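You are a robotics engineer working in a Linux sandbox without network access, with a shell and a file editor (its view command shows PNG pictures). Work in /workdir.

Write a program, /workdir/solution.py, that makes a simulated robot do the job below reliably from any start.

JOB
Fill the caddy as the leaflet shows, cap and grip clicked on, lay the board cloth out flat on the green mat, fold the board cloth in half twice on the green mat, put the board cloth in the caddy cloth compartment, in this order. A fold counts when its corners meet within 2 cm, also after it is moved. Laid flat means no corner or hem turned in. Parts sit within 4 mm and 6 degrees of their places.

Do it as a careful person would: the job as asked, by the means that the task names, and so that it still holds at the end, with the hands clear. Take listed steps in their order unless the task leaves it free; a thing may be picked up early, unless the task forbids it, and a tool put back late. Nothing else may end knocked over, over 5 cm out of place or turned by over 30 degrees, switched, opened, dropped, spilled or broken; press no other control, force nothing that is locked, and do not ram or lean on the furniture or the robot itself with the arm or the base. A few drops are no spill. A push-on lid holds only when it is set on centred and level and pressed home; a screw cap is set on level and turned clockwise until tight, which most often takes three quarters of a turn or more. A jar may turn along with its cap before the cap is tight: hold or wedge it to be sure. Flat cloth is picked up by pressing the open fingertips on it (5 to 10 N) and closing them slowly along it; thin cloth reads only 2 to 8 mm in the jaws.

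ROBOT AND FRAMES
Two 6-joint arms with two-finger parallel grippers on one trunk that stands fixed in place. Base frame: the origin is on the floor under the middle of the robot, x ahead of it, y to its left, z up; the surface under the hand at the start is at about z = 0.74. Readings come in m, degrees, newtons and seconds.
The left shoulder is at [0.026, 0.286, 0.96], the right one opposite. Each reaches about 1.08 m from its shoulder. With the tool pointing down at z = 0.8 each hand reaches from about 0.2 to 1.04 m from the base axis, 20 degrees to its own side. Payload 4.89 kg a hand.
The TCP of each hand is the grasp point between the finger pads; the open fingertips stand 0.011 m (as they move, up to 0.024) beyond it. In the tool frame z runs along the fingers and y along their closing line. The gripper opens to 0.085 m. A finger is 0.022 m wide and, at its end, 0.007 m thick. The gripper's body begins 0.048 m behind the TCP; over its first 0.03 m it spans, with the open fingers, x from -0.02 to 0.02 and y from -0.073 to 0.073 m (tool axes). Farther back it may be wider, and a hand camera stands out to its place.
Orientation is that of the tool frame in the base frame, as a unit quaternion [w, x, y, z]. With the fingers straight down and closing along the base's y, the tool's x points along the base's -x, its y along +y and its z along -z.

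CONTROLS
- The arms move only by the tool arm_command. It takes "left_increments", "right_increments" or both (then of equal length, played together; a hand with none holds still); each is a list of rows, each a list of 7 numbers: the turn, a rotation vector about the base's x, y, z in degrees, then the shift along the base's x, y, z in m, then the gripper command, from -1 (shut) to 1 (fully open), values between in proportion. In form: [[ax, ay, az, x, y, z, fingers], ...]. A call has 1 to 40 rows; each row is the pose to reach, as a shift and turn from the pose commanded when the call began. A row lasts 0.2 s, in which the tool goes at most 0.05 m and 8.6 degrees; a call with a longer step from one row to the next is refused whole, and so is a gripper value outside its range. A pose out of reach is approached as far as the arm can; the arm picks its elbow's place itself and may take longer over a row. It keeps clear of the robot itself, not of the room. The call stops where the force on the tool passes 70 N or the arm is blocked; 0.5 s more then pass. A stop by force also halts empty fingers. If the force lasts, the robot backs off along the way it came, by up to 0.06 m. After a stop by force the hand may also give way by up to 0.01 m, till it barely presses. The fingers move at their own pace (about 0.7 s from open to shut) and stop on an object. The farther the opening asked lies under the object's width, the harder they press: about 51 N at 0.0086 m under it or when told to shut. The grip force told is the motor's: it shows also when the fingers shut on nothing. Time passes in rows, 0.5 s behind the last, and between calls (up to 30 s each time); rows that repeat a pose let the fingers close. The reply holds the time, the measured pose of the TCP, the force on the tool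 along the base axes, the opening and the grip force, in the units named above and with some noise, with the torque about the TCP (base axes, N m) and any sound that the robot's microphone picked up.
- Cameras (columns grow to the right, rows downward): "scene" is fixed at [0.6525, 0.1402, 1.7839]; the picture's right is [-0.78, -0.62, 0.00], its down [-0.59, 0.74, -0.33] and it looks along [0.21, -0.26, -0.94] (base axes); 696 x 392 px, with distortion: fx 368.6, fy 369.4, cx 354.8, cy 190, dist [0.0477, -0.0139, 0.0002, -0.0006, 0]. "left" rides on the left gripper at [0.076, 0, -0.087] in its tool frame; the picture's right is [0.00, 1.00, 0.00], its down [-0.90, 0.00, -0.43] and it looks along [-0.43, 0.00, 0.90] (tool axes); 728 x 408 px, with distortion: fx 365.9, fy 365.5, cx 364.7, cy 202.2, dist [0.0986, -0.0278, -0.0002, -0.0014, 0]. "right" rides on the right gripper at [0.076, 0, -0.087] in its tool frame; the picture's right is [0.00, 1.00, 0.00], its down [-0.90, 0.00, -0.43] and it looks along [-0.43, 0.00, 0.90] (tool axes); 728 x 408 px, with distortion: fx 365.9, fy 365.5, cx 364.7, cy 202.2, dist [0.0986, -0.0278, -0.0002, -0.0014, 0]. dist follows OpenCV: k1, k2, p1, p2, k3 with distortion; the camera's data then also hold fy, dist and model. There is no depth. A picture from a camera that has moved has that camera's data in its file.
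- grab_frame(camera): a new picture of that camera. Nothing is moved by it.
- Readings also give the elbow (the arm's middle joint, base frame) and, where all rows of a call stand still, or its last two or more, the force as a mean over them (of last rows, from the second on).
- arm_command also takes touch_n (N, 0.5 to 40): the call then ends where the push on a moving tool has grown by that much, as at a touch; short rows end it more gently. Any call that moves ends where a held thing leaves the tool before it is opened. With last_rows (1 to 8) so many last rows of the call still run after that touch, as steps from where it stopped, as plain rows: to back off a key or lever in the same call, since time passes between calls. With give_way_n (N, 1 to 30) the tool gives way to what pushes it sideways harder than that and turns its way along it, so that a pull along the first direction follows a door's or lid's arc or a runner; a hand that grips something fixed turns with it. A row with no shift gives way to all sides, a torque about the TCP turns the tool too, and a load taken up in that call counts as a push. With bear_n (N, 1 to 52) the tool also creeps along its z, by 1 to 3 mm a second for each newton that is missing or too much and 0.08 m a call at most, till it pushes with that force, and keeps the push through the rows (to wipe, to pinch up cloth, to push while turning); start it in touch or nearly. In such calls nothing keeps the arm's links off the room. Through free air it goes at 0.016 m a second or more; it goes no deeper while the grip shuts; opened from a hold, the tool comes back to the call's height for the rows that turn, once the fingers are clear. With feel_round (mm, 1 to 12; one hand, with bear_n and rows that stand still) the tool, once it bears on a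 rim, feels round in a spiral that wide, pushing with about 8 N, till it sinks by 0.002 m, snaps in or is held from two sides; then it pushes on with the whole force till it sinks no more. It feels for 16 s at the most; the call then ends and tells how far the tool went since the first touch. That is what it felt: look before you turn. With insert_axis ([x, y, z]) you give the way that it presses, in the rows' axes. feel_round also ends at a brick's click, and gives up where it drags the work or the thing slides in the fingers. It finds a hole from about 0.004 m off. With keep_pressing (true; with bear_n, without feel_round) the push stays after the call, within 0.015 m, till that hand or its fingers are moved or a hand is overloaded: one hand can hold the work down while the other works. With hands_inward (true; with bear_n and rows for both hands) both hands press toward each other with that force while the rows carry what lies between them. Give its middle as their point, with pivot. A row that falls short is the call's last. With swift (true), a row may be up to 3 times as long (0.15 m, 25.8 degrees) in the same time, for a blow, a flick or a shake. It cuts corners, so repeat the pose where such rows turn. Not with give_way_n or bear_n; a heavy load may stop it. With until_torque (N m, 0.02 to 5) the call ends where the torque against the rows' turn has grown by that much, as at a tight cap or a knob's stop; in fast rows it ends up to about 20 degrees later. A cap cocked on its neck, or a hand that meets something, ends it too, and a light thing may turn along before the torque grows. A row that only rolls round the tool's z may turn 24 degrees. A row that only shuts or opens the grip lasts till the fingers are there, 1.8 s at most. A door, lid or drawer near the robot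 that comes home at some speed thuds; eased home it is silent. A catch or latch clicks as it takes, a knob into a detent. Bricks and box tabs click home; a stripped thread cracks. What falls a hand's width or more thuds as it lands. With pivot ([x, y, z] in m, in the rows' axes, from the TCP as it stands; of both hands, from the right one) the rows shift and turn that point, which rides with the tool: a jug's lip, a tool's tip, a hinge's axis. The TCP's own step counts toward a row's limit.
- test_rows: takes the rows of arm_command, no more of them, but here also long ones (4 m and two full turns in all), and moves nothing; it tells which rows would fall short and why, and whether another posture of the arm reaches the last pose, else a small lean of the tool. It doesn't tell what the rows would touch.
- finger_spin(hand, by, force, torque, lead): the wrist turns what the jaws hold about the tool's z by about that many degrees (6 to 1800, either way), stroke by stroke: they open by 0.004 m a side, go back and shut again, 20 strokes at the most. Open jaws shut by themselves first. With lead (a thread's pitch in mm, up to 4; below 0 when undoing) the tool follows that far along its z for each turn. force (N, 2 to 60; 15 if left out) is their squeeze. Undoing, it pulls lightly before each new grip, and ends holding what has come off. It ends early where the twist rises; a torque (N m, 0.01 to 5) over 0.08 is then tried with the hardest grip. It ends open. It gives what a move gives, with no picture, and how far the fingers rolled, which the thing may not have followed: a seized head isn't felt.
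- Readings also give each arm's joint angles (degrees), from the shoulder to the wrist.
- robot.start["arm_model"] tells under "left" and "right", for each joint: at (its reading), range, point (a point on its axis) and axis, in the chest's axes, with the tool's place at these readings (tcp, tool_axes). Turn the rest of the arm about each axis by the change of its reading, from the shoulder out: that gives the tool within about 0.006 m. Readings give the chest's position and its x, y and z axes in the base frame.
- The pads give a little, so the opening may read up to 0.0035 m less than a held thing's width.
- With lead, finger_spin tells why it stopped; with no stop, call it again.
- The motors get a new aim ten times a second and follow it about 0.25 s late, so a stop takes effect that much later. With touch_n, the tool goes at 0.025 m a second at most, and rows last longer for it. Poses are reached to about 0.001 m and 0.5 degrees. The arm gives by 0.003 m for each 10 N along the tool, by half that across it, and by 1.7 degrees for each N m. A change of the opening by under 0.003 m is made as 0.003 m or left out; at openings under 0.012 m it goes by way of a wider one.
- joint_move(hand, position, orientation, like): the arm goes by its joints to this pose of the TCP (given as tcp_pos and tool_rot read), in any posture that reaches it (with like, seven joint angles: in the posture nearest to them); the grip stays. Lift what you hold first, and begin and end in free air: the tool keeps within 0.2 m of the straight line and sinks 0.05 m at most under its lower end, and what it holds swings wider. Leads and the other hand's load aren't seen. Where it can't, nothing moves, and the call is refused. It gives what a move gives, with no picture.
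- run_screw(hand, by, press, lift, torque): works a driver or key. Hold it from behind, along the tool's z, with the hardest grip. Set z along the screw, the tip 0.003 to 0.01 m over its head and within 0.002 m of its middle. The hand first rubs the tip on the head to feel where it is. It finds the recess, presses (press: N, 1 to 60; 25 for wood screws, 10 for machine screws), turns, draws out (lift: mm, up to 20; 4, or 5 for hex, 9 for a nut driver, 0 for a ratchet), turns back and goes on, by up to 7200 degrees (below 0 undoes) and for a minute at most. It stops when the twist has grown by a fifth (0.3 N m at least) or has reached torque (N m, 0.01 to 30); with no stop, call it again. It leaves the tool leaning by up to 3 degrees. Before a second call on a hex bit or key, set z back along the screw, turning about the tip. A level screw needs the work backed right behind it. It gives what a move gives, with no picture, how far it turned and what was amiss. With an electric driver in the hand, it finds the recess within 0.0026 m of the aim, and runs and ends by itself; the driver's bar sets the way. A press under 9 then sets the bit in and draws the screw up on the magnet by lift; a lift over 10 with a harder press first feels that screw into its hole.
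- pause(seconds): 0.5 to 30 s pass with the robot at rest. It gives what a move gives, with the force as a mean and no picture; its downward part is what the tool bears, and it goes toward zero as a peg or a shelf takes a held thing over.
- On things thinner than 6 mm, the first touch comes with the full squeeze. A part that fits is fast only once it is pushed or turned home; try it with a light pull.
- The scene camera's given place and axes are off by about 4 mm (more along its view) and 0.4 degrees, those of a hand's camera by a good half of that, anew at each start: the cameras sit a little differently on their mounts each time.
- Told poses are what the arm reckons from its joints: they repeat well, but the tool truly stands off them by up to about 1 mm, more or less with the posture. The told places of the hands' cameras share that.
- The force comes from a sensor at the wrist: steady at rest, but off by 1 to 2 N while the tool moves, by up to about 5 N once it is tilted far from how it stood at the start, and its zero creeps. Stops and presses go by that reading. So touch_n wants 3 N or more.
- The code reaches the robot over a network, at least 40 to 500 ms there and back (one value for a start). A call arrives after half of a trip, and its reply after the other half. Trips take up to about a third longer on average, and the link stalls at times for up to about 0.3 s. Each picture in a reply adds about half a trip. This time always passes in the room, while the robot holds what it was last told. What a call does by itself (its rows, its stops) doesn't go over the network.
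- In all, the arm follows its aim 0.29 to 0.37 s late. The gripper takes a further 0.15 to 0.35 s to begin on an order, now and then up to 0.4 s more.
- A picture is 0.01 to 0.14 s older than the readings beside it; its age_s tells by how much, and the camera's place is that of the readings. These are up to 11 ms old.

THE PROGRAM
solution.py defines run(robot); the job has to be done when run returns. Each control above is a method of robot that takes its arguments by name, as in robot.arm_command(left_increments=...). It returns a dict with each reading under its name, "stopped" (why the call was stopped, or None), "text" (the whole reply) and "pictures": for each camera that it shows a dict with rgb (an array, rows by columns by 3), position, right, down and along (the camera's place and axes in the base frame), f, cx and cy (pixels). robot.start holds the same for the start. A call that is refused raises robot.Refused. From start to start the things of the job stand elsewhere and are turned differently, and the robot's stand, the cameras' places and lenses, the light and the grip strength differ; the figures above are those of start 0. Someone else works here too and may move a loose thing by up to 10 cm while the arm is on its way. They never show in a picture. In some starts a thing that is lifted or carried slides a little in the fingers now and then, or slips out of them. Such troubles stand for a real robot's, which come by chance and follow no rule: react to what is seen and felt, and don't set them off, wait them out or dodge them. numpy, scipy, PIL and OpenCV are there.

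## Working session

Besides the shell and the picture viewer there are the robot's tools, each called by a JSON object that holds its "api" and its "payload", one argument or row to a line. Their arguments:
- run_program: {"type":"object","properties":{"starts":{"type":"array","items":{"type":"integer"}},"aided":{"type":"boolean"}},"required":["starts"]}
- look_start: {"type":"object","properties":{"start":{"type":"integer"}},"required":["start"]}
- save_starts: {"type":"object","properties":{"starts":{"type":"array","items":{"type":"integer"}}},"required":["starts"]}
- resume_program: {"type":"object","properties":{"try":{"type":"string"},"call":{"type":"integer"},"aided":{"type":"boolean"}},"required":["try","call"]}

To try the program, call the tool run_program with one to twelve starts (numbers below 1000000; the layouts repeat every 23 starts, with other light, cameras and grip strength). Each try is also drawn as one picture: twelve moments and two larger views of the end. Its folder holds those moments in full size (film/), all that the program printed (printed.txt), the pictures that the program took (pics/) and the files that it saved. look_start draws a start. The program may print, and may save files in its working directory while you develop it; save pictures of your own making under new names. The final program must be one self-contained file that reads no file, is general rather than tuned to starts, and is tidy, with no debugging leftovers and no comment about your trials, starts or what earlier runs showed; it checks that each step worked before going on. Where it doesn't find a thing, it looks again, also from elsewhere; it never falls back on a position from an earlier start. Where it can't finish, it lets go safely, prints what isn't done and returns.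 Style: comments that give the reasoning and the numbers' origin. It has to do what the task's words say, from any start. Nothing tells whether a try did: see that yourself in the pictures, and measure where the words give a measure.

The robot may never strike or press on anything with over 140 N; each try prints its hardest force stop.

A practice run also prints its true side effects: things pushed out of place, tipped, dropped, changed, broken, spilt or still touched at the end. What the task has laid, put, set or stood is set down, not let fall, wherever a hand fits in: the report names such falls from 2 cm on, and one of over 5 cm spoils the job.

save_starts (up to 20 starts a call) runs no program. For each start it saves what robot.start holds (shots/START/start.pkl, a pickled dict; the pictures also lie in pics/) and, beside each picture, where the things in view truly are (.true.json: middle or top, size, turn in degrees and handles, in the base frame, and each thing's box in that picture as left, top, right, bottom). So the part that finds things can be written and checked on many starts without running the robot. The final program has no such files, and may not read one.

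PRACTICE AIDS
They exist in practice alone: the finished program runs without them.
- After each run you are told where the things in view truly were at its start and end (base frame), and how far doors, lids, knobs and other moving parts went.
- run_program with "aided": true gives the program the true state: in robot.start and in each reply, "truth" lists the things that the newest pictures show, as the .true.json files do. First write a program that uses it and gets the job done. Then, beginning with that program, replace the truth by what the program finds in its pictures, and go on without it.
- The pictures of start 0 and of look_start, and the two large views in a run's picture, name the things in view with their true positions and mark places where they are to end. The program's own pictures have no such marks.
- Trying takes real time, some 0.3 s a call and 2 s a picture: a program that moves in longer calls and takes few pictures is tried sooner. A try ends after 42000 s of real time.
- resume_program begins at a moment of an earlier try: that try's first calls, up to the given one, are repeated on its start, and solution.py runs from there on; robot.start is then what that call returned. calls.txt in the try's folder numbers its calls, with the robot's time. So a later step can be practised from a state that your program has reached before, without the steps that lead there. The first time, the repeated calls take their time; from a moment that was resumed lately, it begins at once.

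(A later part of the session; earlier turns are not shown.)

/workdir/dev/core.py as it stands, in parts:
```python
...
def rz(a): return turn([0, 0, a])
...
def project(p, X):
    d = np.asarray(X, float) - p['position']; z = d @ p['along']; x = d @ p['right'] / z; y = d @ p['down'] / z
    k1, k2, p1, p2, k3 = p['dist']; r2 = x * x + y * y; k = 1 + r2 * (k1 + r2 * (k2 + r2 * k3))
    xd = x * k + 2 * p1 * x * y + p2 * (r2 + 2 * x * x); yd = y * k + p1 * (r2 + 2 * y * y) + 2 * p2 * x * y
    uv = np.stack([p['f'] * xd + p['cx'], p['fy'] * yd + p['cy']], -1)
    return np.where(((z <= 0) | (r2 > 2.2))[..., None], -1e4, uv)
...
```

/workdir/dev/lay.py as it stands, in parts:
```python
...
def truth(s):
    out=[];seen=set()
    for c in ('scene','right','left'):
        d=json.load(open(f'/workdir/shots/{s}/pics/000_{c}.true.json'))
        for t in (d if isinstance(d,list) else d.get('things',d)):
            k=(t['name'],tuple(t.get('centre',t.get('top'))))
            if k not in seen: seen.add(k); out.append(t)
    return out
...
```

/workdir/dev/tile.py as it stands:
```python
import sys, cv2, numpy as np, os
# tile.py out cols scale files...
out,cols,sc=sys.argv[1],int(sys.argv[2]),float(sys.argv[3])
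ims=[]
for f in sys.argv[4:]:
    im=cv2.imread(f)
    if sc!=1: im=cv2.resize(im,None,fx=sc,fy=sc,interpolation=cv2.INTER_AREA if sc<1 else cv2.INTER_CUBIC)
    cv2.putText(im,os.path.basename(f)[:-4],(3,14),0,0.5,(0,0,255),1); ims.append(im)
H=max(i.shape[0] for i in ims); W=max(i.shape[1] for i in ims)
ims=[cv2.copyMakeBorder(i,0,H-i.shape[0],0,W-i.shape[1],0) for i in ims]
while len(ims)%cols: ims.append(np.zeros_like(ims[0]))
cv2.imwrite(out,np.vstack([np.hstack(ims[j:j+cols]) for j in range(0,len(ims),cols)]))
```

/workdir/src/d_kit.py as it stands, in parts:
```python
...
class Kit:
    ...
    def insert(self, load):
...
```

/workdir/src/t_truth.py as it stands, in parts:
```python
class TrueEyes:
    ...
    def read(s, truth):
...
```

```bash
cd /workdir/runs; grep -v '  pic' 041_start22/log.txt | cut -c1-260; echo ======; grep -v '  pic' 041_start7/log.txt | tail -8 | cut -c1-260; echo =====;  grep -v '  pic' 041_start0/log.txt | grep -A12 -E 'take (pad|bottle)' | cut -c1-260
```

```text
   ! 12.8000 right hand out of reach, approached as far as the arm can: row 5 (row 5: joint 3 at its end (1 is at the shoulder); short by 0.039 m and 0.0 degrees)
wall 0.0040 [ 0.46 -0.54  0.16] [ 0.0004 -0.0003  0.0005]
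slid [ 3.1   1.17 -0.26] [ 0.13 -0.07 -0.4 ]
caddy [  0.768  -0.12  -70.   ] [ 0.77  -0.119  0.741] -71.0000
take pad [ 0.645 -0.319  0.74 ] lean 0 roll -44 [0.   0.   0.15] 0.0131 False
  at [ 0.     -0.0001  0.0003] [ 0.  -0.1 -0.1]
  held 0.0473 36.0000 [-0.3  -0.12  1.64] [ 0.0002 -0.0002  0.0011]
  inhand pad tool err [0.0015 0.0002 0.0015] tilt 1 gap 0.0473
  set down pad [ 0.68 -0.58  0.74] [0.0005 0.0003 0.0009]
take pad [ 0.679 -0.578  0.74 ] lean 0 roll -20 [0.   0.   0.15] 0.0828 True
  at [-0.0003  0.0002  0.0004] [-0.1 -0.1  0.1]
  held 0.0468 35.9000 [0.28 0.03 0.04] [-0.0003  0.0003  0.0006]
  inhand pad tool err [-0.0007  0.0004  0.0007] tilt 0 gap 0.0468
put pad [ 0.8359 -0.0601  0.7966] roll -87 [0.    0.    0.121]
MOVED pad [ 0.679 -0.578  0.74 ] [ 0.836 -0.06   0.889] 1
  inhand pad tool err [-0.0001 -0.0003  0.0006] tilt 0 gap 0.0468
  touch pad [0.0004 0.0001 0.0043] [ 0.  -0.3  4. ]
  placed pad [-0.0343  0.0816  0.044 ] foot [0.772, 0.797] tilt 1 yaw 0.0000
take grip [ 0.831 -0.327  0.74 ] lean 0 roll -57 [0.   0.   0.15] 0.0458 True
  at [-0.0002 -0.0004 -0.0002] [-0.3  0.6  0.3]
  held 0.0468 35.6000 [ 0.19 -0.07 -0.06] [-0.0002 -0.0004 -0.0003]
  inhand grip tool err [-0.0006 -0.0006 -0.0005] tilt 0 gap 0.0468
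put grip [ 0.836  -0.06    0.8156] roll -87 [0.    0.    0.102]
MOVED grip [ 0.831 -0.327  0.74 ] [ 0.835 -0.061  0.889] 0
  inhand grip tool err [-0.0009  0.      0.0001] tilt 0 gap 0.0468
  touch grip [0.0003 0.0001 0.0015] [-0.1 -0.8  2.1]
   ! 124.0000 the right tool went since the first touch: [-0.0007, 0.0, -0.0002]
  felt grip [0.     0.0005 0.001 ] [ 0.1  -0.34  7.54] 0.0468 
  after [0.     0.0005 0.001 ] [-1.62  1.21  8.96]
  placed grip [-0.0322  0.082   0.059 ] foot [0.789, 0.812] tilt 1 yaw 0.0000
take bottle [ 0.842 -0.543  0.74 ] lean 0 roll 9 [0.    0.    0.173] 0.0672 True
  at [-0.0003 -0.0007 -0.0003] [ 0.1 -0.2  0.5]
  held 0.0384 32.5000 [ 0.25 -0.4   0.37] [-0.0003 -0.0006 -0.    ]
  inhand bottle tool err [ 0.0008  0.0002 -0.0011] tilt 1 gap 0.0384
put bottle [ 0.8879 -0.1549  0.823 ] roll 10 [0.    0.    0.166]
MOVED bottle [ 0.842 -0.543  0.74 ] [ 0.887 -0.155  0.914] 0
  inhand bottle tool err [ 0.0005  0.     -0.0002] tilt 0 gap 0.0384
  touch bottle [ 0.0005 -0.0006 -0.0013] [ 0.8 -0.1  0.3]
  placed bottle [0.0742 0.1021 0.063 ] foot [0.746, 0.862] tilt 1 yaw 
take cap [ 0.68  -0.435  0.74 ] lean 0 roll 14 [0.     0.     0.1555] 0.1237 True
  at [0.0005 0.     0.0006] [ 0.4 -0.6 -0.1]
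  held 0.0248 35.1000 [ 0.13 -0.51 -0.1 ] [ 0.0005 -0.0001  0.0008]
  inhand cap tool err [ 0.001  -0.      0.0013] tilt 1 gap 0.0248
put cap [ 0.888  -0.155   0.8672] roll 13 [0.     0.     0.0585]
MOVED cap [ 0.68  -0.435  0.74 ] [ 0.887 -0.155  0.895] 0
  inhand cap tool err [ 0.0015 -0.0004  0.0007] tilt 0 gap 0.0239
  touch cap [ 0.0001 -0.0007  0.0106] [-0.3 -0.2  0.1]
   ! 194.7000 the right tool went since the first touch: [-0.0003, -0.0008, 0.0002]
  felt cap [ 0.0004 -0.0015  0.0018] [ 1.19 -0.22  7.49] 0.0239 
  after [ 0.0004 -0.0015  0.0018] [1.83 0.26 7.69]
  placed cap [0.0751 0.1049 0.112 ] foot [0.838, 0.869] tilt 1 yaw 
take black pen [ 0.945 -0.428  0.745] lean 15 roll -53 [0.   0.   0.15] 0.0123 True
  at [ 0.0002 -0.     -0.0005] [-0.1 -0.6 -0.3]
  held 0.0155 35.1000 [ 0.28 -0.45 -0.14] [ 0.0002 -0.0001 -0.0002]
  inhand black pen tool err [ 0.0003 -0.     -0.0004] tilt 0 gap 0.0155
put black pen [0.8675 0.0046 0.868 ] roll -33 [0.    0.    0.148]
  inhand black pen tool err [ 0.0005 -0.0001 -0.0011] tilt 1 gap 0.0155
  touch black pen [ 0.0001 -0.001   0.0005] [ 0.7 -0.8  2.7]
  placed black pen [-0.0817  0.1338  0.074 ] foot [0.748, 0.882] tilt 1 yaw 
take blue pen [ 0.945 -0.336  0.745] lean 15 roll -54 [0.   0.   0.15] 0.0141 True
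  at [ 0.0003  0.0003 -0.0001] [ 0.3 -0.5  0. ]
  held 0.0160 35.0000 [ 0.23 -0.21 -0.08] [0.0003 0.0002 0.0001]
  inhand blue pen tool err [-0.0004 -0.0005  0.0001] tilt 0 gap 0.0160
put blue pen [ 0.8801 -0.0317  0.868 ] roll 80 [-0.015 -0.03   0.148]
  inhand blue pen tool err [-0.      0.0004  0.0002] tilt 0 gap 0.0160
  touch blue pen [0.0006 0.0001 0.0292] [ 0.2 -0.3 -0.1]
   ! 270.4000 the right tool went since the first touch: [0.0005, 0.0001, -0.001]
  felt blue pen [ 0.0007 -0.0001 -0.0003] [-0.37 -0.56  7.55] 0.0155 
  after [ 0.0008 -0.0001 -0.0003] [-6.37  0.83 10.68]
  placed blue pen [-0.0457  0.1347  0.073 ] foot [0.747, 0.881] tilt 1 yaw 
take red pen [ 0.945 -0.474  0.745] lean 15 roll 2 [0.   0.   0.15] 0.0141 True
  at [-0.0005 -0.0001 -0.0001] [0.3 0.  0.3]
  held 0.0155 32.1000 [ 0.56 -0.08  0.46] [-0.0005 -0.      0.    ]
  inhand red pen tool err [-0.0005  0.0004 -0.0004] tilt 0 gap 0.0155
put red pen [ 0.8897 -0.063   0.868 ] roll 89 [-0.035  0.     0.148]
  inhand red pen tool err [-0.0005  0.0004  0.0043] tilt 0 gap 0.0155
  touch red pen [ 0.0003 -0.0004  0.0043] [ 0.1 -0.3  1.8]
  placed red pen [-0.0106  0.1347  0.073 ] foot [0.747, 0.881] tilt 0 yaw 
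take green pen [ 0.945 -0.382  0.745] lean 15 roll 1 [0.   0.   0.15] 0.0140 True
  at [ 0.0002 -0.0003 -0.0002] [ 0.3 -0.4  0.5]
  held 0.0160 35.5000 [ 0.26 -0.23  0.58] [ 0.0002 -0.0003 -0.0001]
  inhand green pen tool err [-0.0001  0.0003  0.0003] tilt 0 gap 0.0160
put green pen [ 0.9021 -0.0974  0.868 ] roll 87 [-0.035  0.     0.148]
  inhand green pen tool err [-0.0001 -0.0003 -0.0002] tilt 0 gap 0.0160
  touch green pen [ 0.0001  0.0004 -0.0007] [0.3 0.1 0.9]
  placed green pen [0.0264 0.134  0.073 ] foot [0.747, 0.881] tilt 1 yaw 
wall 0.0040 [-0.31  0.36  0.22] [-0.0001  0.      0.    ]
slid [-0.47 -0.3  -0.03] [-0.05  0.04 -0.15]
MOVED bottle [ 0.891 -0.151  0.746] [ 0.86  -0.263  0.745] 0
MOVED pad [ 0.834 -0.058  0.772] [ 0.838 -0.155  0.771] 0
MOVED cap [ 0.891 -0.152  0.838] [ 0.86  -0.262  0.837] 0
MOVED grip [ 0.834 -0.058  0.789] [ 0.838 -0.155  0.787] 0
caddy [  0.755  -0.187 -90.   ] [ 0.756 -0.188  0.74 ] -90.0000
======
   ! 358.7000 stopped in row 14 (right hand): the force on the tool passed its limit at 88 N (the readings are from after the stop); the commanded pose is now the measured one
slid [2.6 5.4 0.8] [-0.77  0.    1.73]
MOVED caddy [ 0.755 -0.187  0.74 ] [ 0.788 -0.248  0.74 ] 0
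MOVED bottle [ 0.75  -0.095  0.745] [ 0.668 -0.206  0.745] 0
MOVED pad [ 0.769 -0.203  0.771] [ 0.721 -0.303  0.771] 0
MOVED cap [ 0.749 -0.096  0.837] [ 0.668 -0.206  0.837] 0
MOVED grip [ 0.769 -0.203  0.787] [ 0.721 -0.302  0.787] 0
caddy [  0.755  -0.187 -90.   ] [ 0.788 -0.248  0.74 ] 107.0000
=====
take pad [ 1.045 -0.431  0.74 ] lean 31 roll -104 [-0.015 -0.03   0.15 ] 0.0069 False
  at [-0.0002 -0.     -0.0008] [ 1.5 -1.4  1.2]
  held 0.0492 40.1000 [ 1.61 -1.2   1.98] [ 0.     -0.0001 -0.0004]
  inhand pad tool err [ 0.0002  0.0028 -0.0006] tilt 0 gap 0.0492
  set down pad [ 0.78 -0.62  0.74] [ 0.0008  0.0002 -0.0007]
take pad [ 0.782 -0.621  0.74 ] lean 0 roll -86 [0.   0.   0.15] 0.0880 True
  at [0.0002 0.0007 0.0003] [ 0.2 -0.4  0.2]
  held 0.0472 30.7000 [ 0.   -0.43  0.98] [0.0002 0.0006 0.0005]
  inhand pad tool err [-0.      0.      0.0003] tilt 1 gap 0.0472
put pad [ 0.8638 -0.1921  0.7976] roll -152 [0.   0.   0.12]
MOVED pad [ 0.782 -0.621  0.74 ] [ 0.864 -0.193  0.888] 1
  inhand pad tool err [-0.0007  0.0005  0.0008] tilt 0 gap 0.0472
  touch pad [-0.0005 -0.0004  0.0035] [-0.1 -0.9  2.1]
  placed pad [-0.0331  0.0818  0.042 ] foot [0.772, 0.796] tilt 1 yaw 0.0000
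take grip [ 0.811 -0.456  0.74 ] lean 0 roll 3 [0.   0.   0.15] 0.0450 True
  at [-0.0007 -0.0002  0.0003] [-0.2 -0.3 -0.4]
  held 0.0472 30.7000 [-0.31 -0.54  0.07] [-0.0006 -0.0002 -0.0004]
  inhand grip tool err [ 0.0001 -0.0002 -0.0011] tilt 1 gap 0.0472
--
take bottle [ 0.655 -0.416  0.74 ] lean 0 roll 13 [0.    0.    0.173] 0.0390 True
  at [0.0001 0.     0.0006] [ 0.5 -0.3 -0.1]
  held 0.0380 22.9000 [-0.17 -0.83  0.18] [ 0.0004  0.     -0.0003]
   ! 139.2000 stopped in row 5 (right hand): the held thing left the tool; the commanded pose is now the measured one
  inhand bottle tool err [ 0.0004 -0.0009  0.1104] tilt 0 gap 0.0328
put bottle [ 0.7881 -0.271   0.824 ] roll 13 [0.    0.    0.165]
  inhand bottle tool err [-0.0912  0.0566  0.0418] tilt 1 gap 0.0328
  touch bottle [ 0.     -0.0005 -0.0039] [ 0.1 -0.5 -0.4]
MOVED bottle [ 0.7881 -0.271   0.748 ] [ 0.654 -0.417  0.74 ] 0
  placed bottle [-0.0327  0.0843  0.058 ] foot [0.788, 0.811] tilt 1 yaw 
take cap [ 0.698 -0.48   0.74 ] lean 0 roll 2 [0.     0.     0.1555] 0.0150 True
  at [ 0.0003  0.     -0.0004] [ 0.3 -0.6 -1. ]
  held 0.0248 30.2000 [ 0.24 -0.67 -1.02] [ 0.0004  0.     -0.0001]
```

```bash
cd /workdir/runs; grep -E 'pic|take|put' 041_start0/log.txt | head -60 | cut -c1-40 | tr '\n' ';'; python3 ../dev/tile.py ../dev/a.png 3 0.85 041_start0/v00[1-4]*.png 041_start7/v002*.png 041_start7/$(ls 041_start7 | grep 'png' | grep '^v' | tail -1) 041_start22/v0{06,07,12,13,21,22}*.png
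```

```text
  pic v001_right 8.7000;  pic v002_right 12.0000;  pic v003_right 14.8000;  pic v004_right 23.8000;  pic v005_right 23.8000;take pad [ 1.045 -0.431  0.74 ] lean 31 ;  pic v006_right 28.5000;  pic v007_right 37.9000;  pic v008_right 49.4000;take pad [ 0.782 -0.621  0.74 ] lean 0 r;  pic v009_right 52.4000;  pic v010_right 61.6000;put pad [ 0.8638 -0.1921  0.7976] roll -;  pic v011_right 66.8000;  pic v012_right 70.1000;  pic v013_right 76.1000;  pic v014_right 76.1000;take grip [ 0.811 -0.456  0.74 ] lean 0 ;  pic v015_right 84.1000;  pic v016_right 93.4000;put grip [ 0.863  -0.193   0.8156] roll ;  pic v017_right 96.8000;  pic v018_right 99.9000;  pic v019_right 125.7000;  pic v020_right 125.7000;take bottle [ 0.655 -0.416  0.74 ] lean ;  pic v021_right 130.0000;  pic v022_right 139.2000;put bottle [ 0.7881 -0.271   0.824 ] rol;  pic v023_right 142.1000;  pic v024_right 145.4000;  pic v025_right 152.9000;  pic v026_right 152.9000;take cap [ 0.698 -0.48   0.74 ] lean 0 r;  pic v027_right 156.9000;  pic v028_right 166.4000;put cap [ 0.654  -0.417   0.8612] roll 1;  pic v029_right 168.7000;  pic v030_right 171.4000;  pic v031_right 197.6000;  pic v032_right 197.6000;take black pen [ 0.945 -0.478  0.745] le;  pic v033_right 203.3000;  pic v034_right 212.6000;put black pen [ 0.9329 -0.2038  0.869 ] ;  pic v035_right 216.1000;  pic v036_right 219.4000;  pic v037_right 226.8000;  pic v038_right 226.8000;take blue pen [ 0.945 -0.386  0.745] lea;  pic v039_right 230.9000;  pic v040_right 241.1000;put blue pen [ 0.9032 -0.2265  0.869 ] r;  pic v041_right 246.0000;  pic v042_right 249.3000;  pic v043_right 256.5000;  pic v044_right 256.5000;take red pen [ 0.945 -0.524  0.745] lean;  pic v045_right 261.2000;  pic v046_right 270.6000;
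```

View /workdir/dev/a.png

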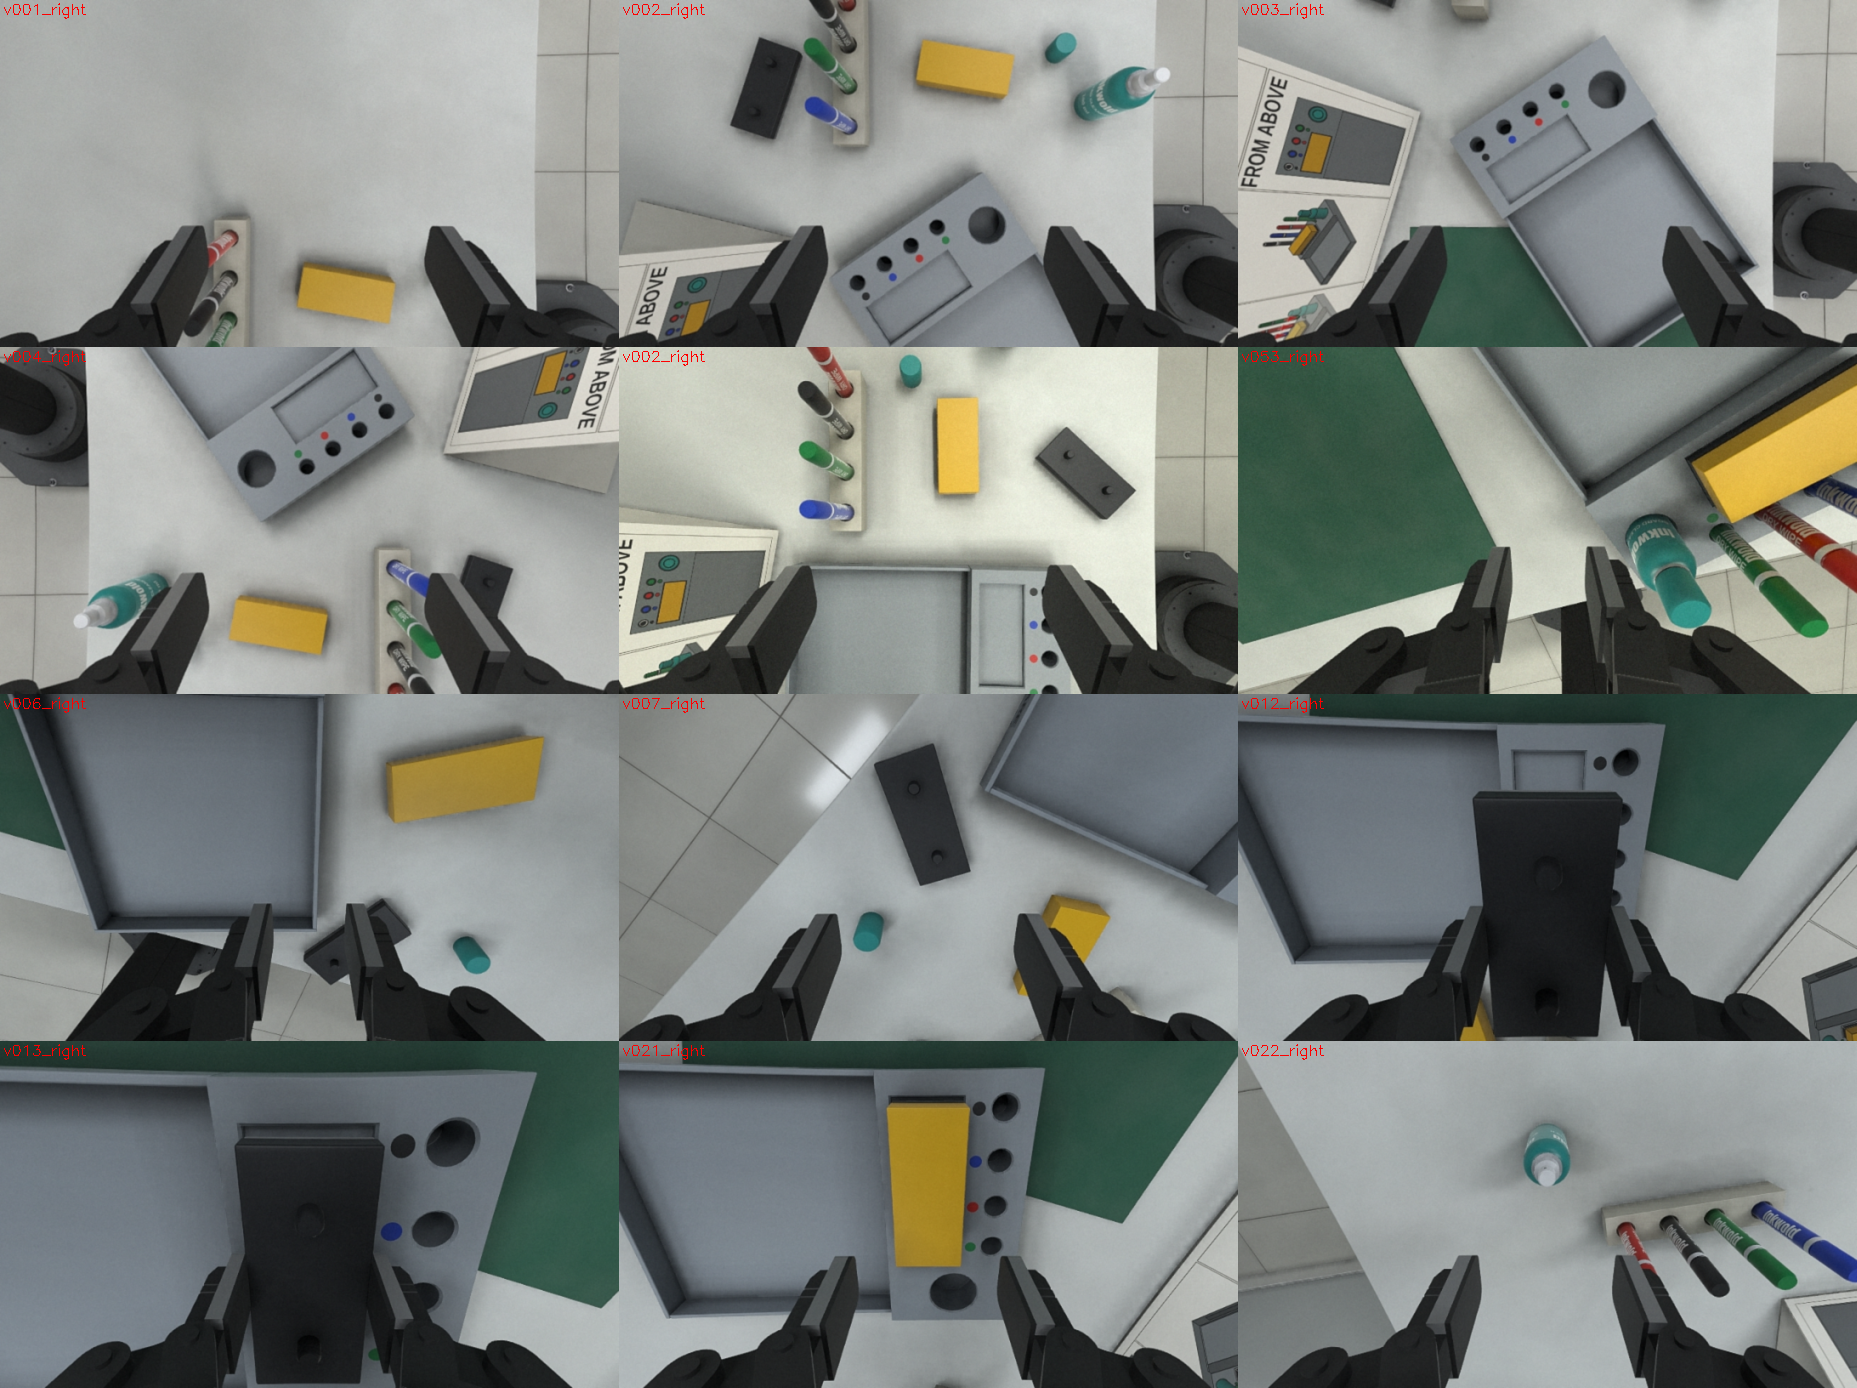

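```bash
cd /workdir; cat > dev/c1.py <<'E'
import sys,pickle,glob; sys.path.insert(0,'/workdir/dev')
exec(open('/workdir/dev/core.py').read())
from lay import truth
import collections
S=collections.defaultdict(list)
def samp(p,X):
    uv=project(p,np.array(X)); 
    if not(3<uv[0]<p['rgb'].shape[1]-3 and 3<uv[1]<p['rgb'].shape[0]-3): return None
    return p['rgb'][int(round(uv[1])),int(round(uv[0]))].astype(float)
for s in range(23):
    st=pickle.load(open(f'shots/{s}/start.pkl','rb')); T=truth(s); p=st['pictures']['scene']; p=dict(p,rgb=cv2.GaussianBlur(p['rgb'],(0,0),0.7))
    g=lambda n:[t for t in T if t['name']==n][0]
    y0=g('green mat')['top'][1]
    W=[samp(p,[x,y,0.74]) for x in np.arange(0.62,1.0,0.03) for y in np.arange(-0.75,-0.25,0.03)]; W=np.array([w for w in W if w is not None]); w=np.median(W,0)
    S['white'].append(w)
    for n in ('eraser pad','eraser grip','spray cap','caddy cloth compartment','board cloth'):
        try: t=g(n)
        except: continue
        c=samp(p,t.get('centre',t.get('top')))
        if c is not None: S[n].append(c/w)
    S['mat'].append(samp(p,[0.96,y0+0.08,0.742])/w)
    t=g('kit caddy'); S['block'].append(samp(p,np.array(t['centre'])+rz(t['yaw'])@[0.04,0.07,0.018])/w)
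for k,v in S.items(): v=np.array(v); print(k,np.percentile(v,8,0).round(2),np.median(v,0).round(2),np.percentile(v,92,0).round(2),'b/r',np.percentile(v[:,2]/v[:,0],[8,50,92]).round(2),'g/r',np.percentile(v[:,1]/v[:,0],[8,50,92]).round(2))
for r in ('041_start0','041_start7','041_start22'):
    print(r,[cv2.imread(f)[395:405,20:40].mean((0,1)).round().tolist() for f in sorted(glob.glob(f'runs/{r}/v*.png'))[:4]],[np.percentile(cv2.imread(f)[:,:,1],90) for f in sorted(glob.glob(f'runs/{r}/v*.png'))[::3]])
E
python3 dev/c1.py
```

```text
white [135.8  141.28 135.  ] [170. 165. 157.] [182.68 186.12 185.16] b/r [0.87 0.96 1.05] g/r [0.93 0.99 1.05]
eraser pad [0.25 0.25 0.26] [0.31 0.3  0.31] [0.35 0.35 0.37] b/r [1.   1.04 1.08] g/r [0.98 1.   1.03]
eraser grip [1.03 0.81 0.19] [1.1  0.87 0.24] [1.16 0.92 0.3 ] b/r [0.18 0.22 0.25] g/r [0.78 0.78 0.79]
spray cap [0.24 0.51 0.5 ] [0.28 0.69 0.68] [0.4  0.75 0.74] b/r [1.65 2.28 2.62] g/r [1.64 2.34 2.64]
caddy cloth compartment [0.61 0.64 0.67] [0.69 0.72 0.76] [0.72 0.75 0.79] b/r [1.08 1.11 1.13] g/r [1.02 1.04 1.06]
board cloth [0.69 0.36 0.17] [0.88 0.46 0.21] [1.11 0.58 0.29] b/r [0.2  0.23 0.31] g/r [0.5  0.52 0.56]
mat [0.27 0.44 0.36] [0.29 0.46 0.39] [0.34 0.52 0.43] b/r [1.26 1.34 1.36] g/r [1.53 1.58 1.61]
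block [0.68 0.7  0.74] [0.72 0.75 0.79] [0.76 0.8  0.85] b/r [1.07 1.11 1.13] g/r [1.03 1.04 1.05]
041_start0 [[34.0, 34.0, 33.0], [35.0, 35.0, 34.0], [36.0, 36.0, 36.0], [40.0, 41.0, 40.0]] [np.float64(194.0), np.float64(194.0), np.float64(179.0), np.float64(187.0), np.float64(184.0), np.float64(186.0), np.float64(185.0), np.float64(200.0), np.float64(199.0), np.float64(196.0), np.float64(202.0), np.float64(173.0), np.float64(218.0), np.float64(190.0), np.float64(201.0), np.float64(185.0), np.float64(190.0), np.float64(187.0), np.float64(184.0)]
041_start7 [[37.0, 40.0, 39.0], [48.0, 52.0, 52.0], [45.0, 49.0, 49.0], [39.0, 43.0, 42.0]] [np.float64(198.0), np.float64(225.0), np.float64(198.0), np.float64(201.0), np.float64(211.0), np.float64(215.0), np.float64(217.0), np.float64(193.0), np.float64(195.0), np.float64(196.0), np.float64(223.0), np.float64(207.0), np.float64(214.0), np.float64(209.0), np.float64(222.0), np.float64(214.0), np.float64(214.0), np.float64(209.0)]
041_start22 [[162.0, 162.0, 156.0], [170.0, 174.0, 171.0], [91.0, 122.0, 130.0], [116.0, 120.0, 117.0]] [np.float64(173.0), np.float64(159.0), np.float64(176.0), np.float64(187.0), np.float64(131.0), np.float64(183.0), np.float64(128.0), np.float64(178.0), np.float64(161.0), np.float64(168.0), np.float64(165.0), np.float64(171.0), np.float64(155.0), np.float64(180.0), np.float64(182.0), np.float64(182.0), np.float64(167.0), np.float64(173.0), np.float64(162.0)]
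```

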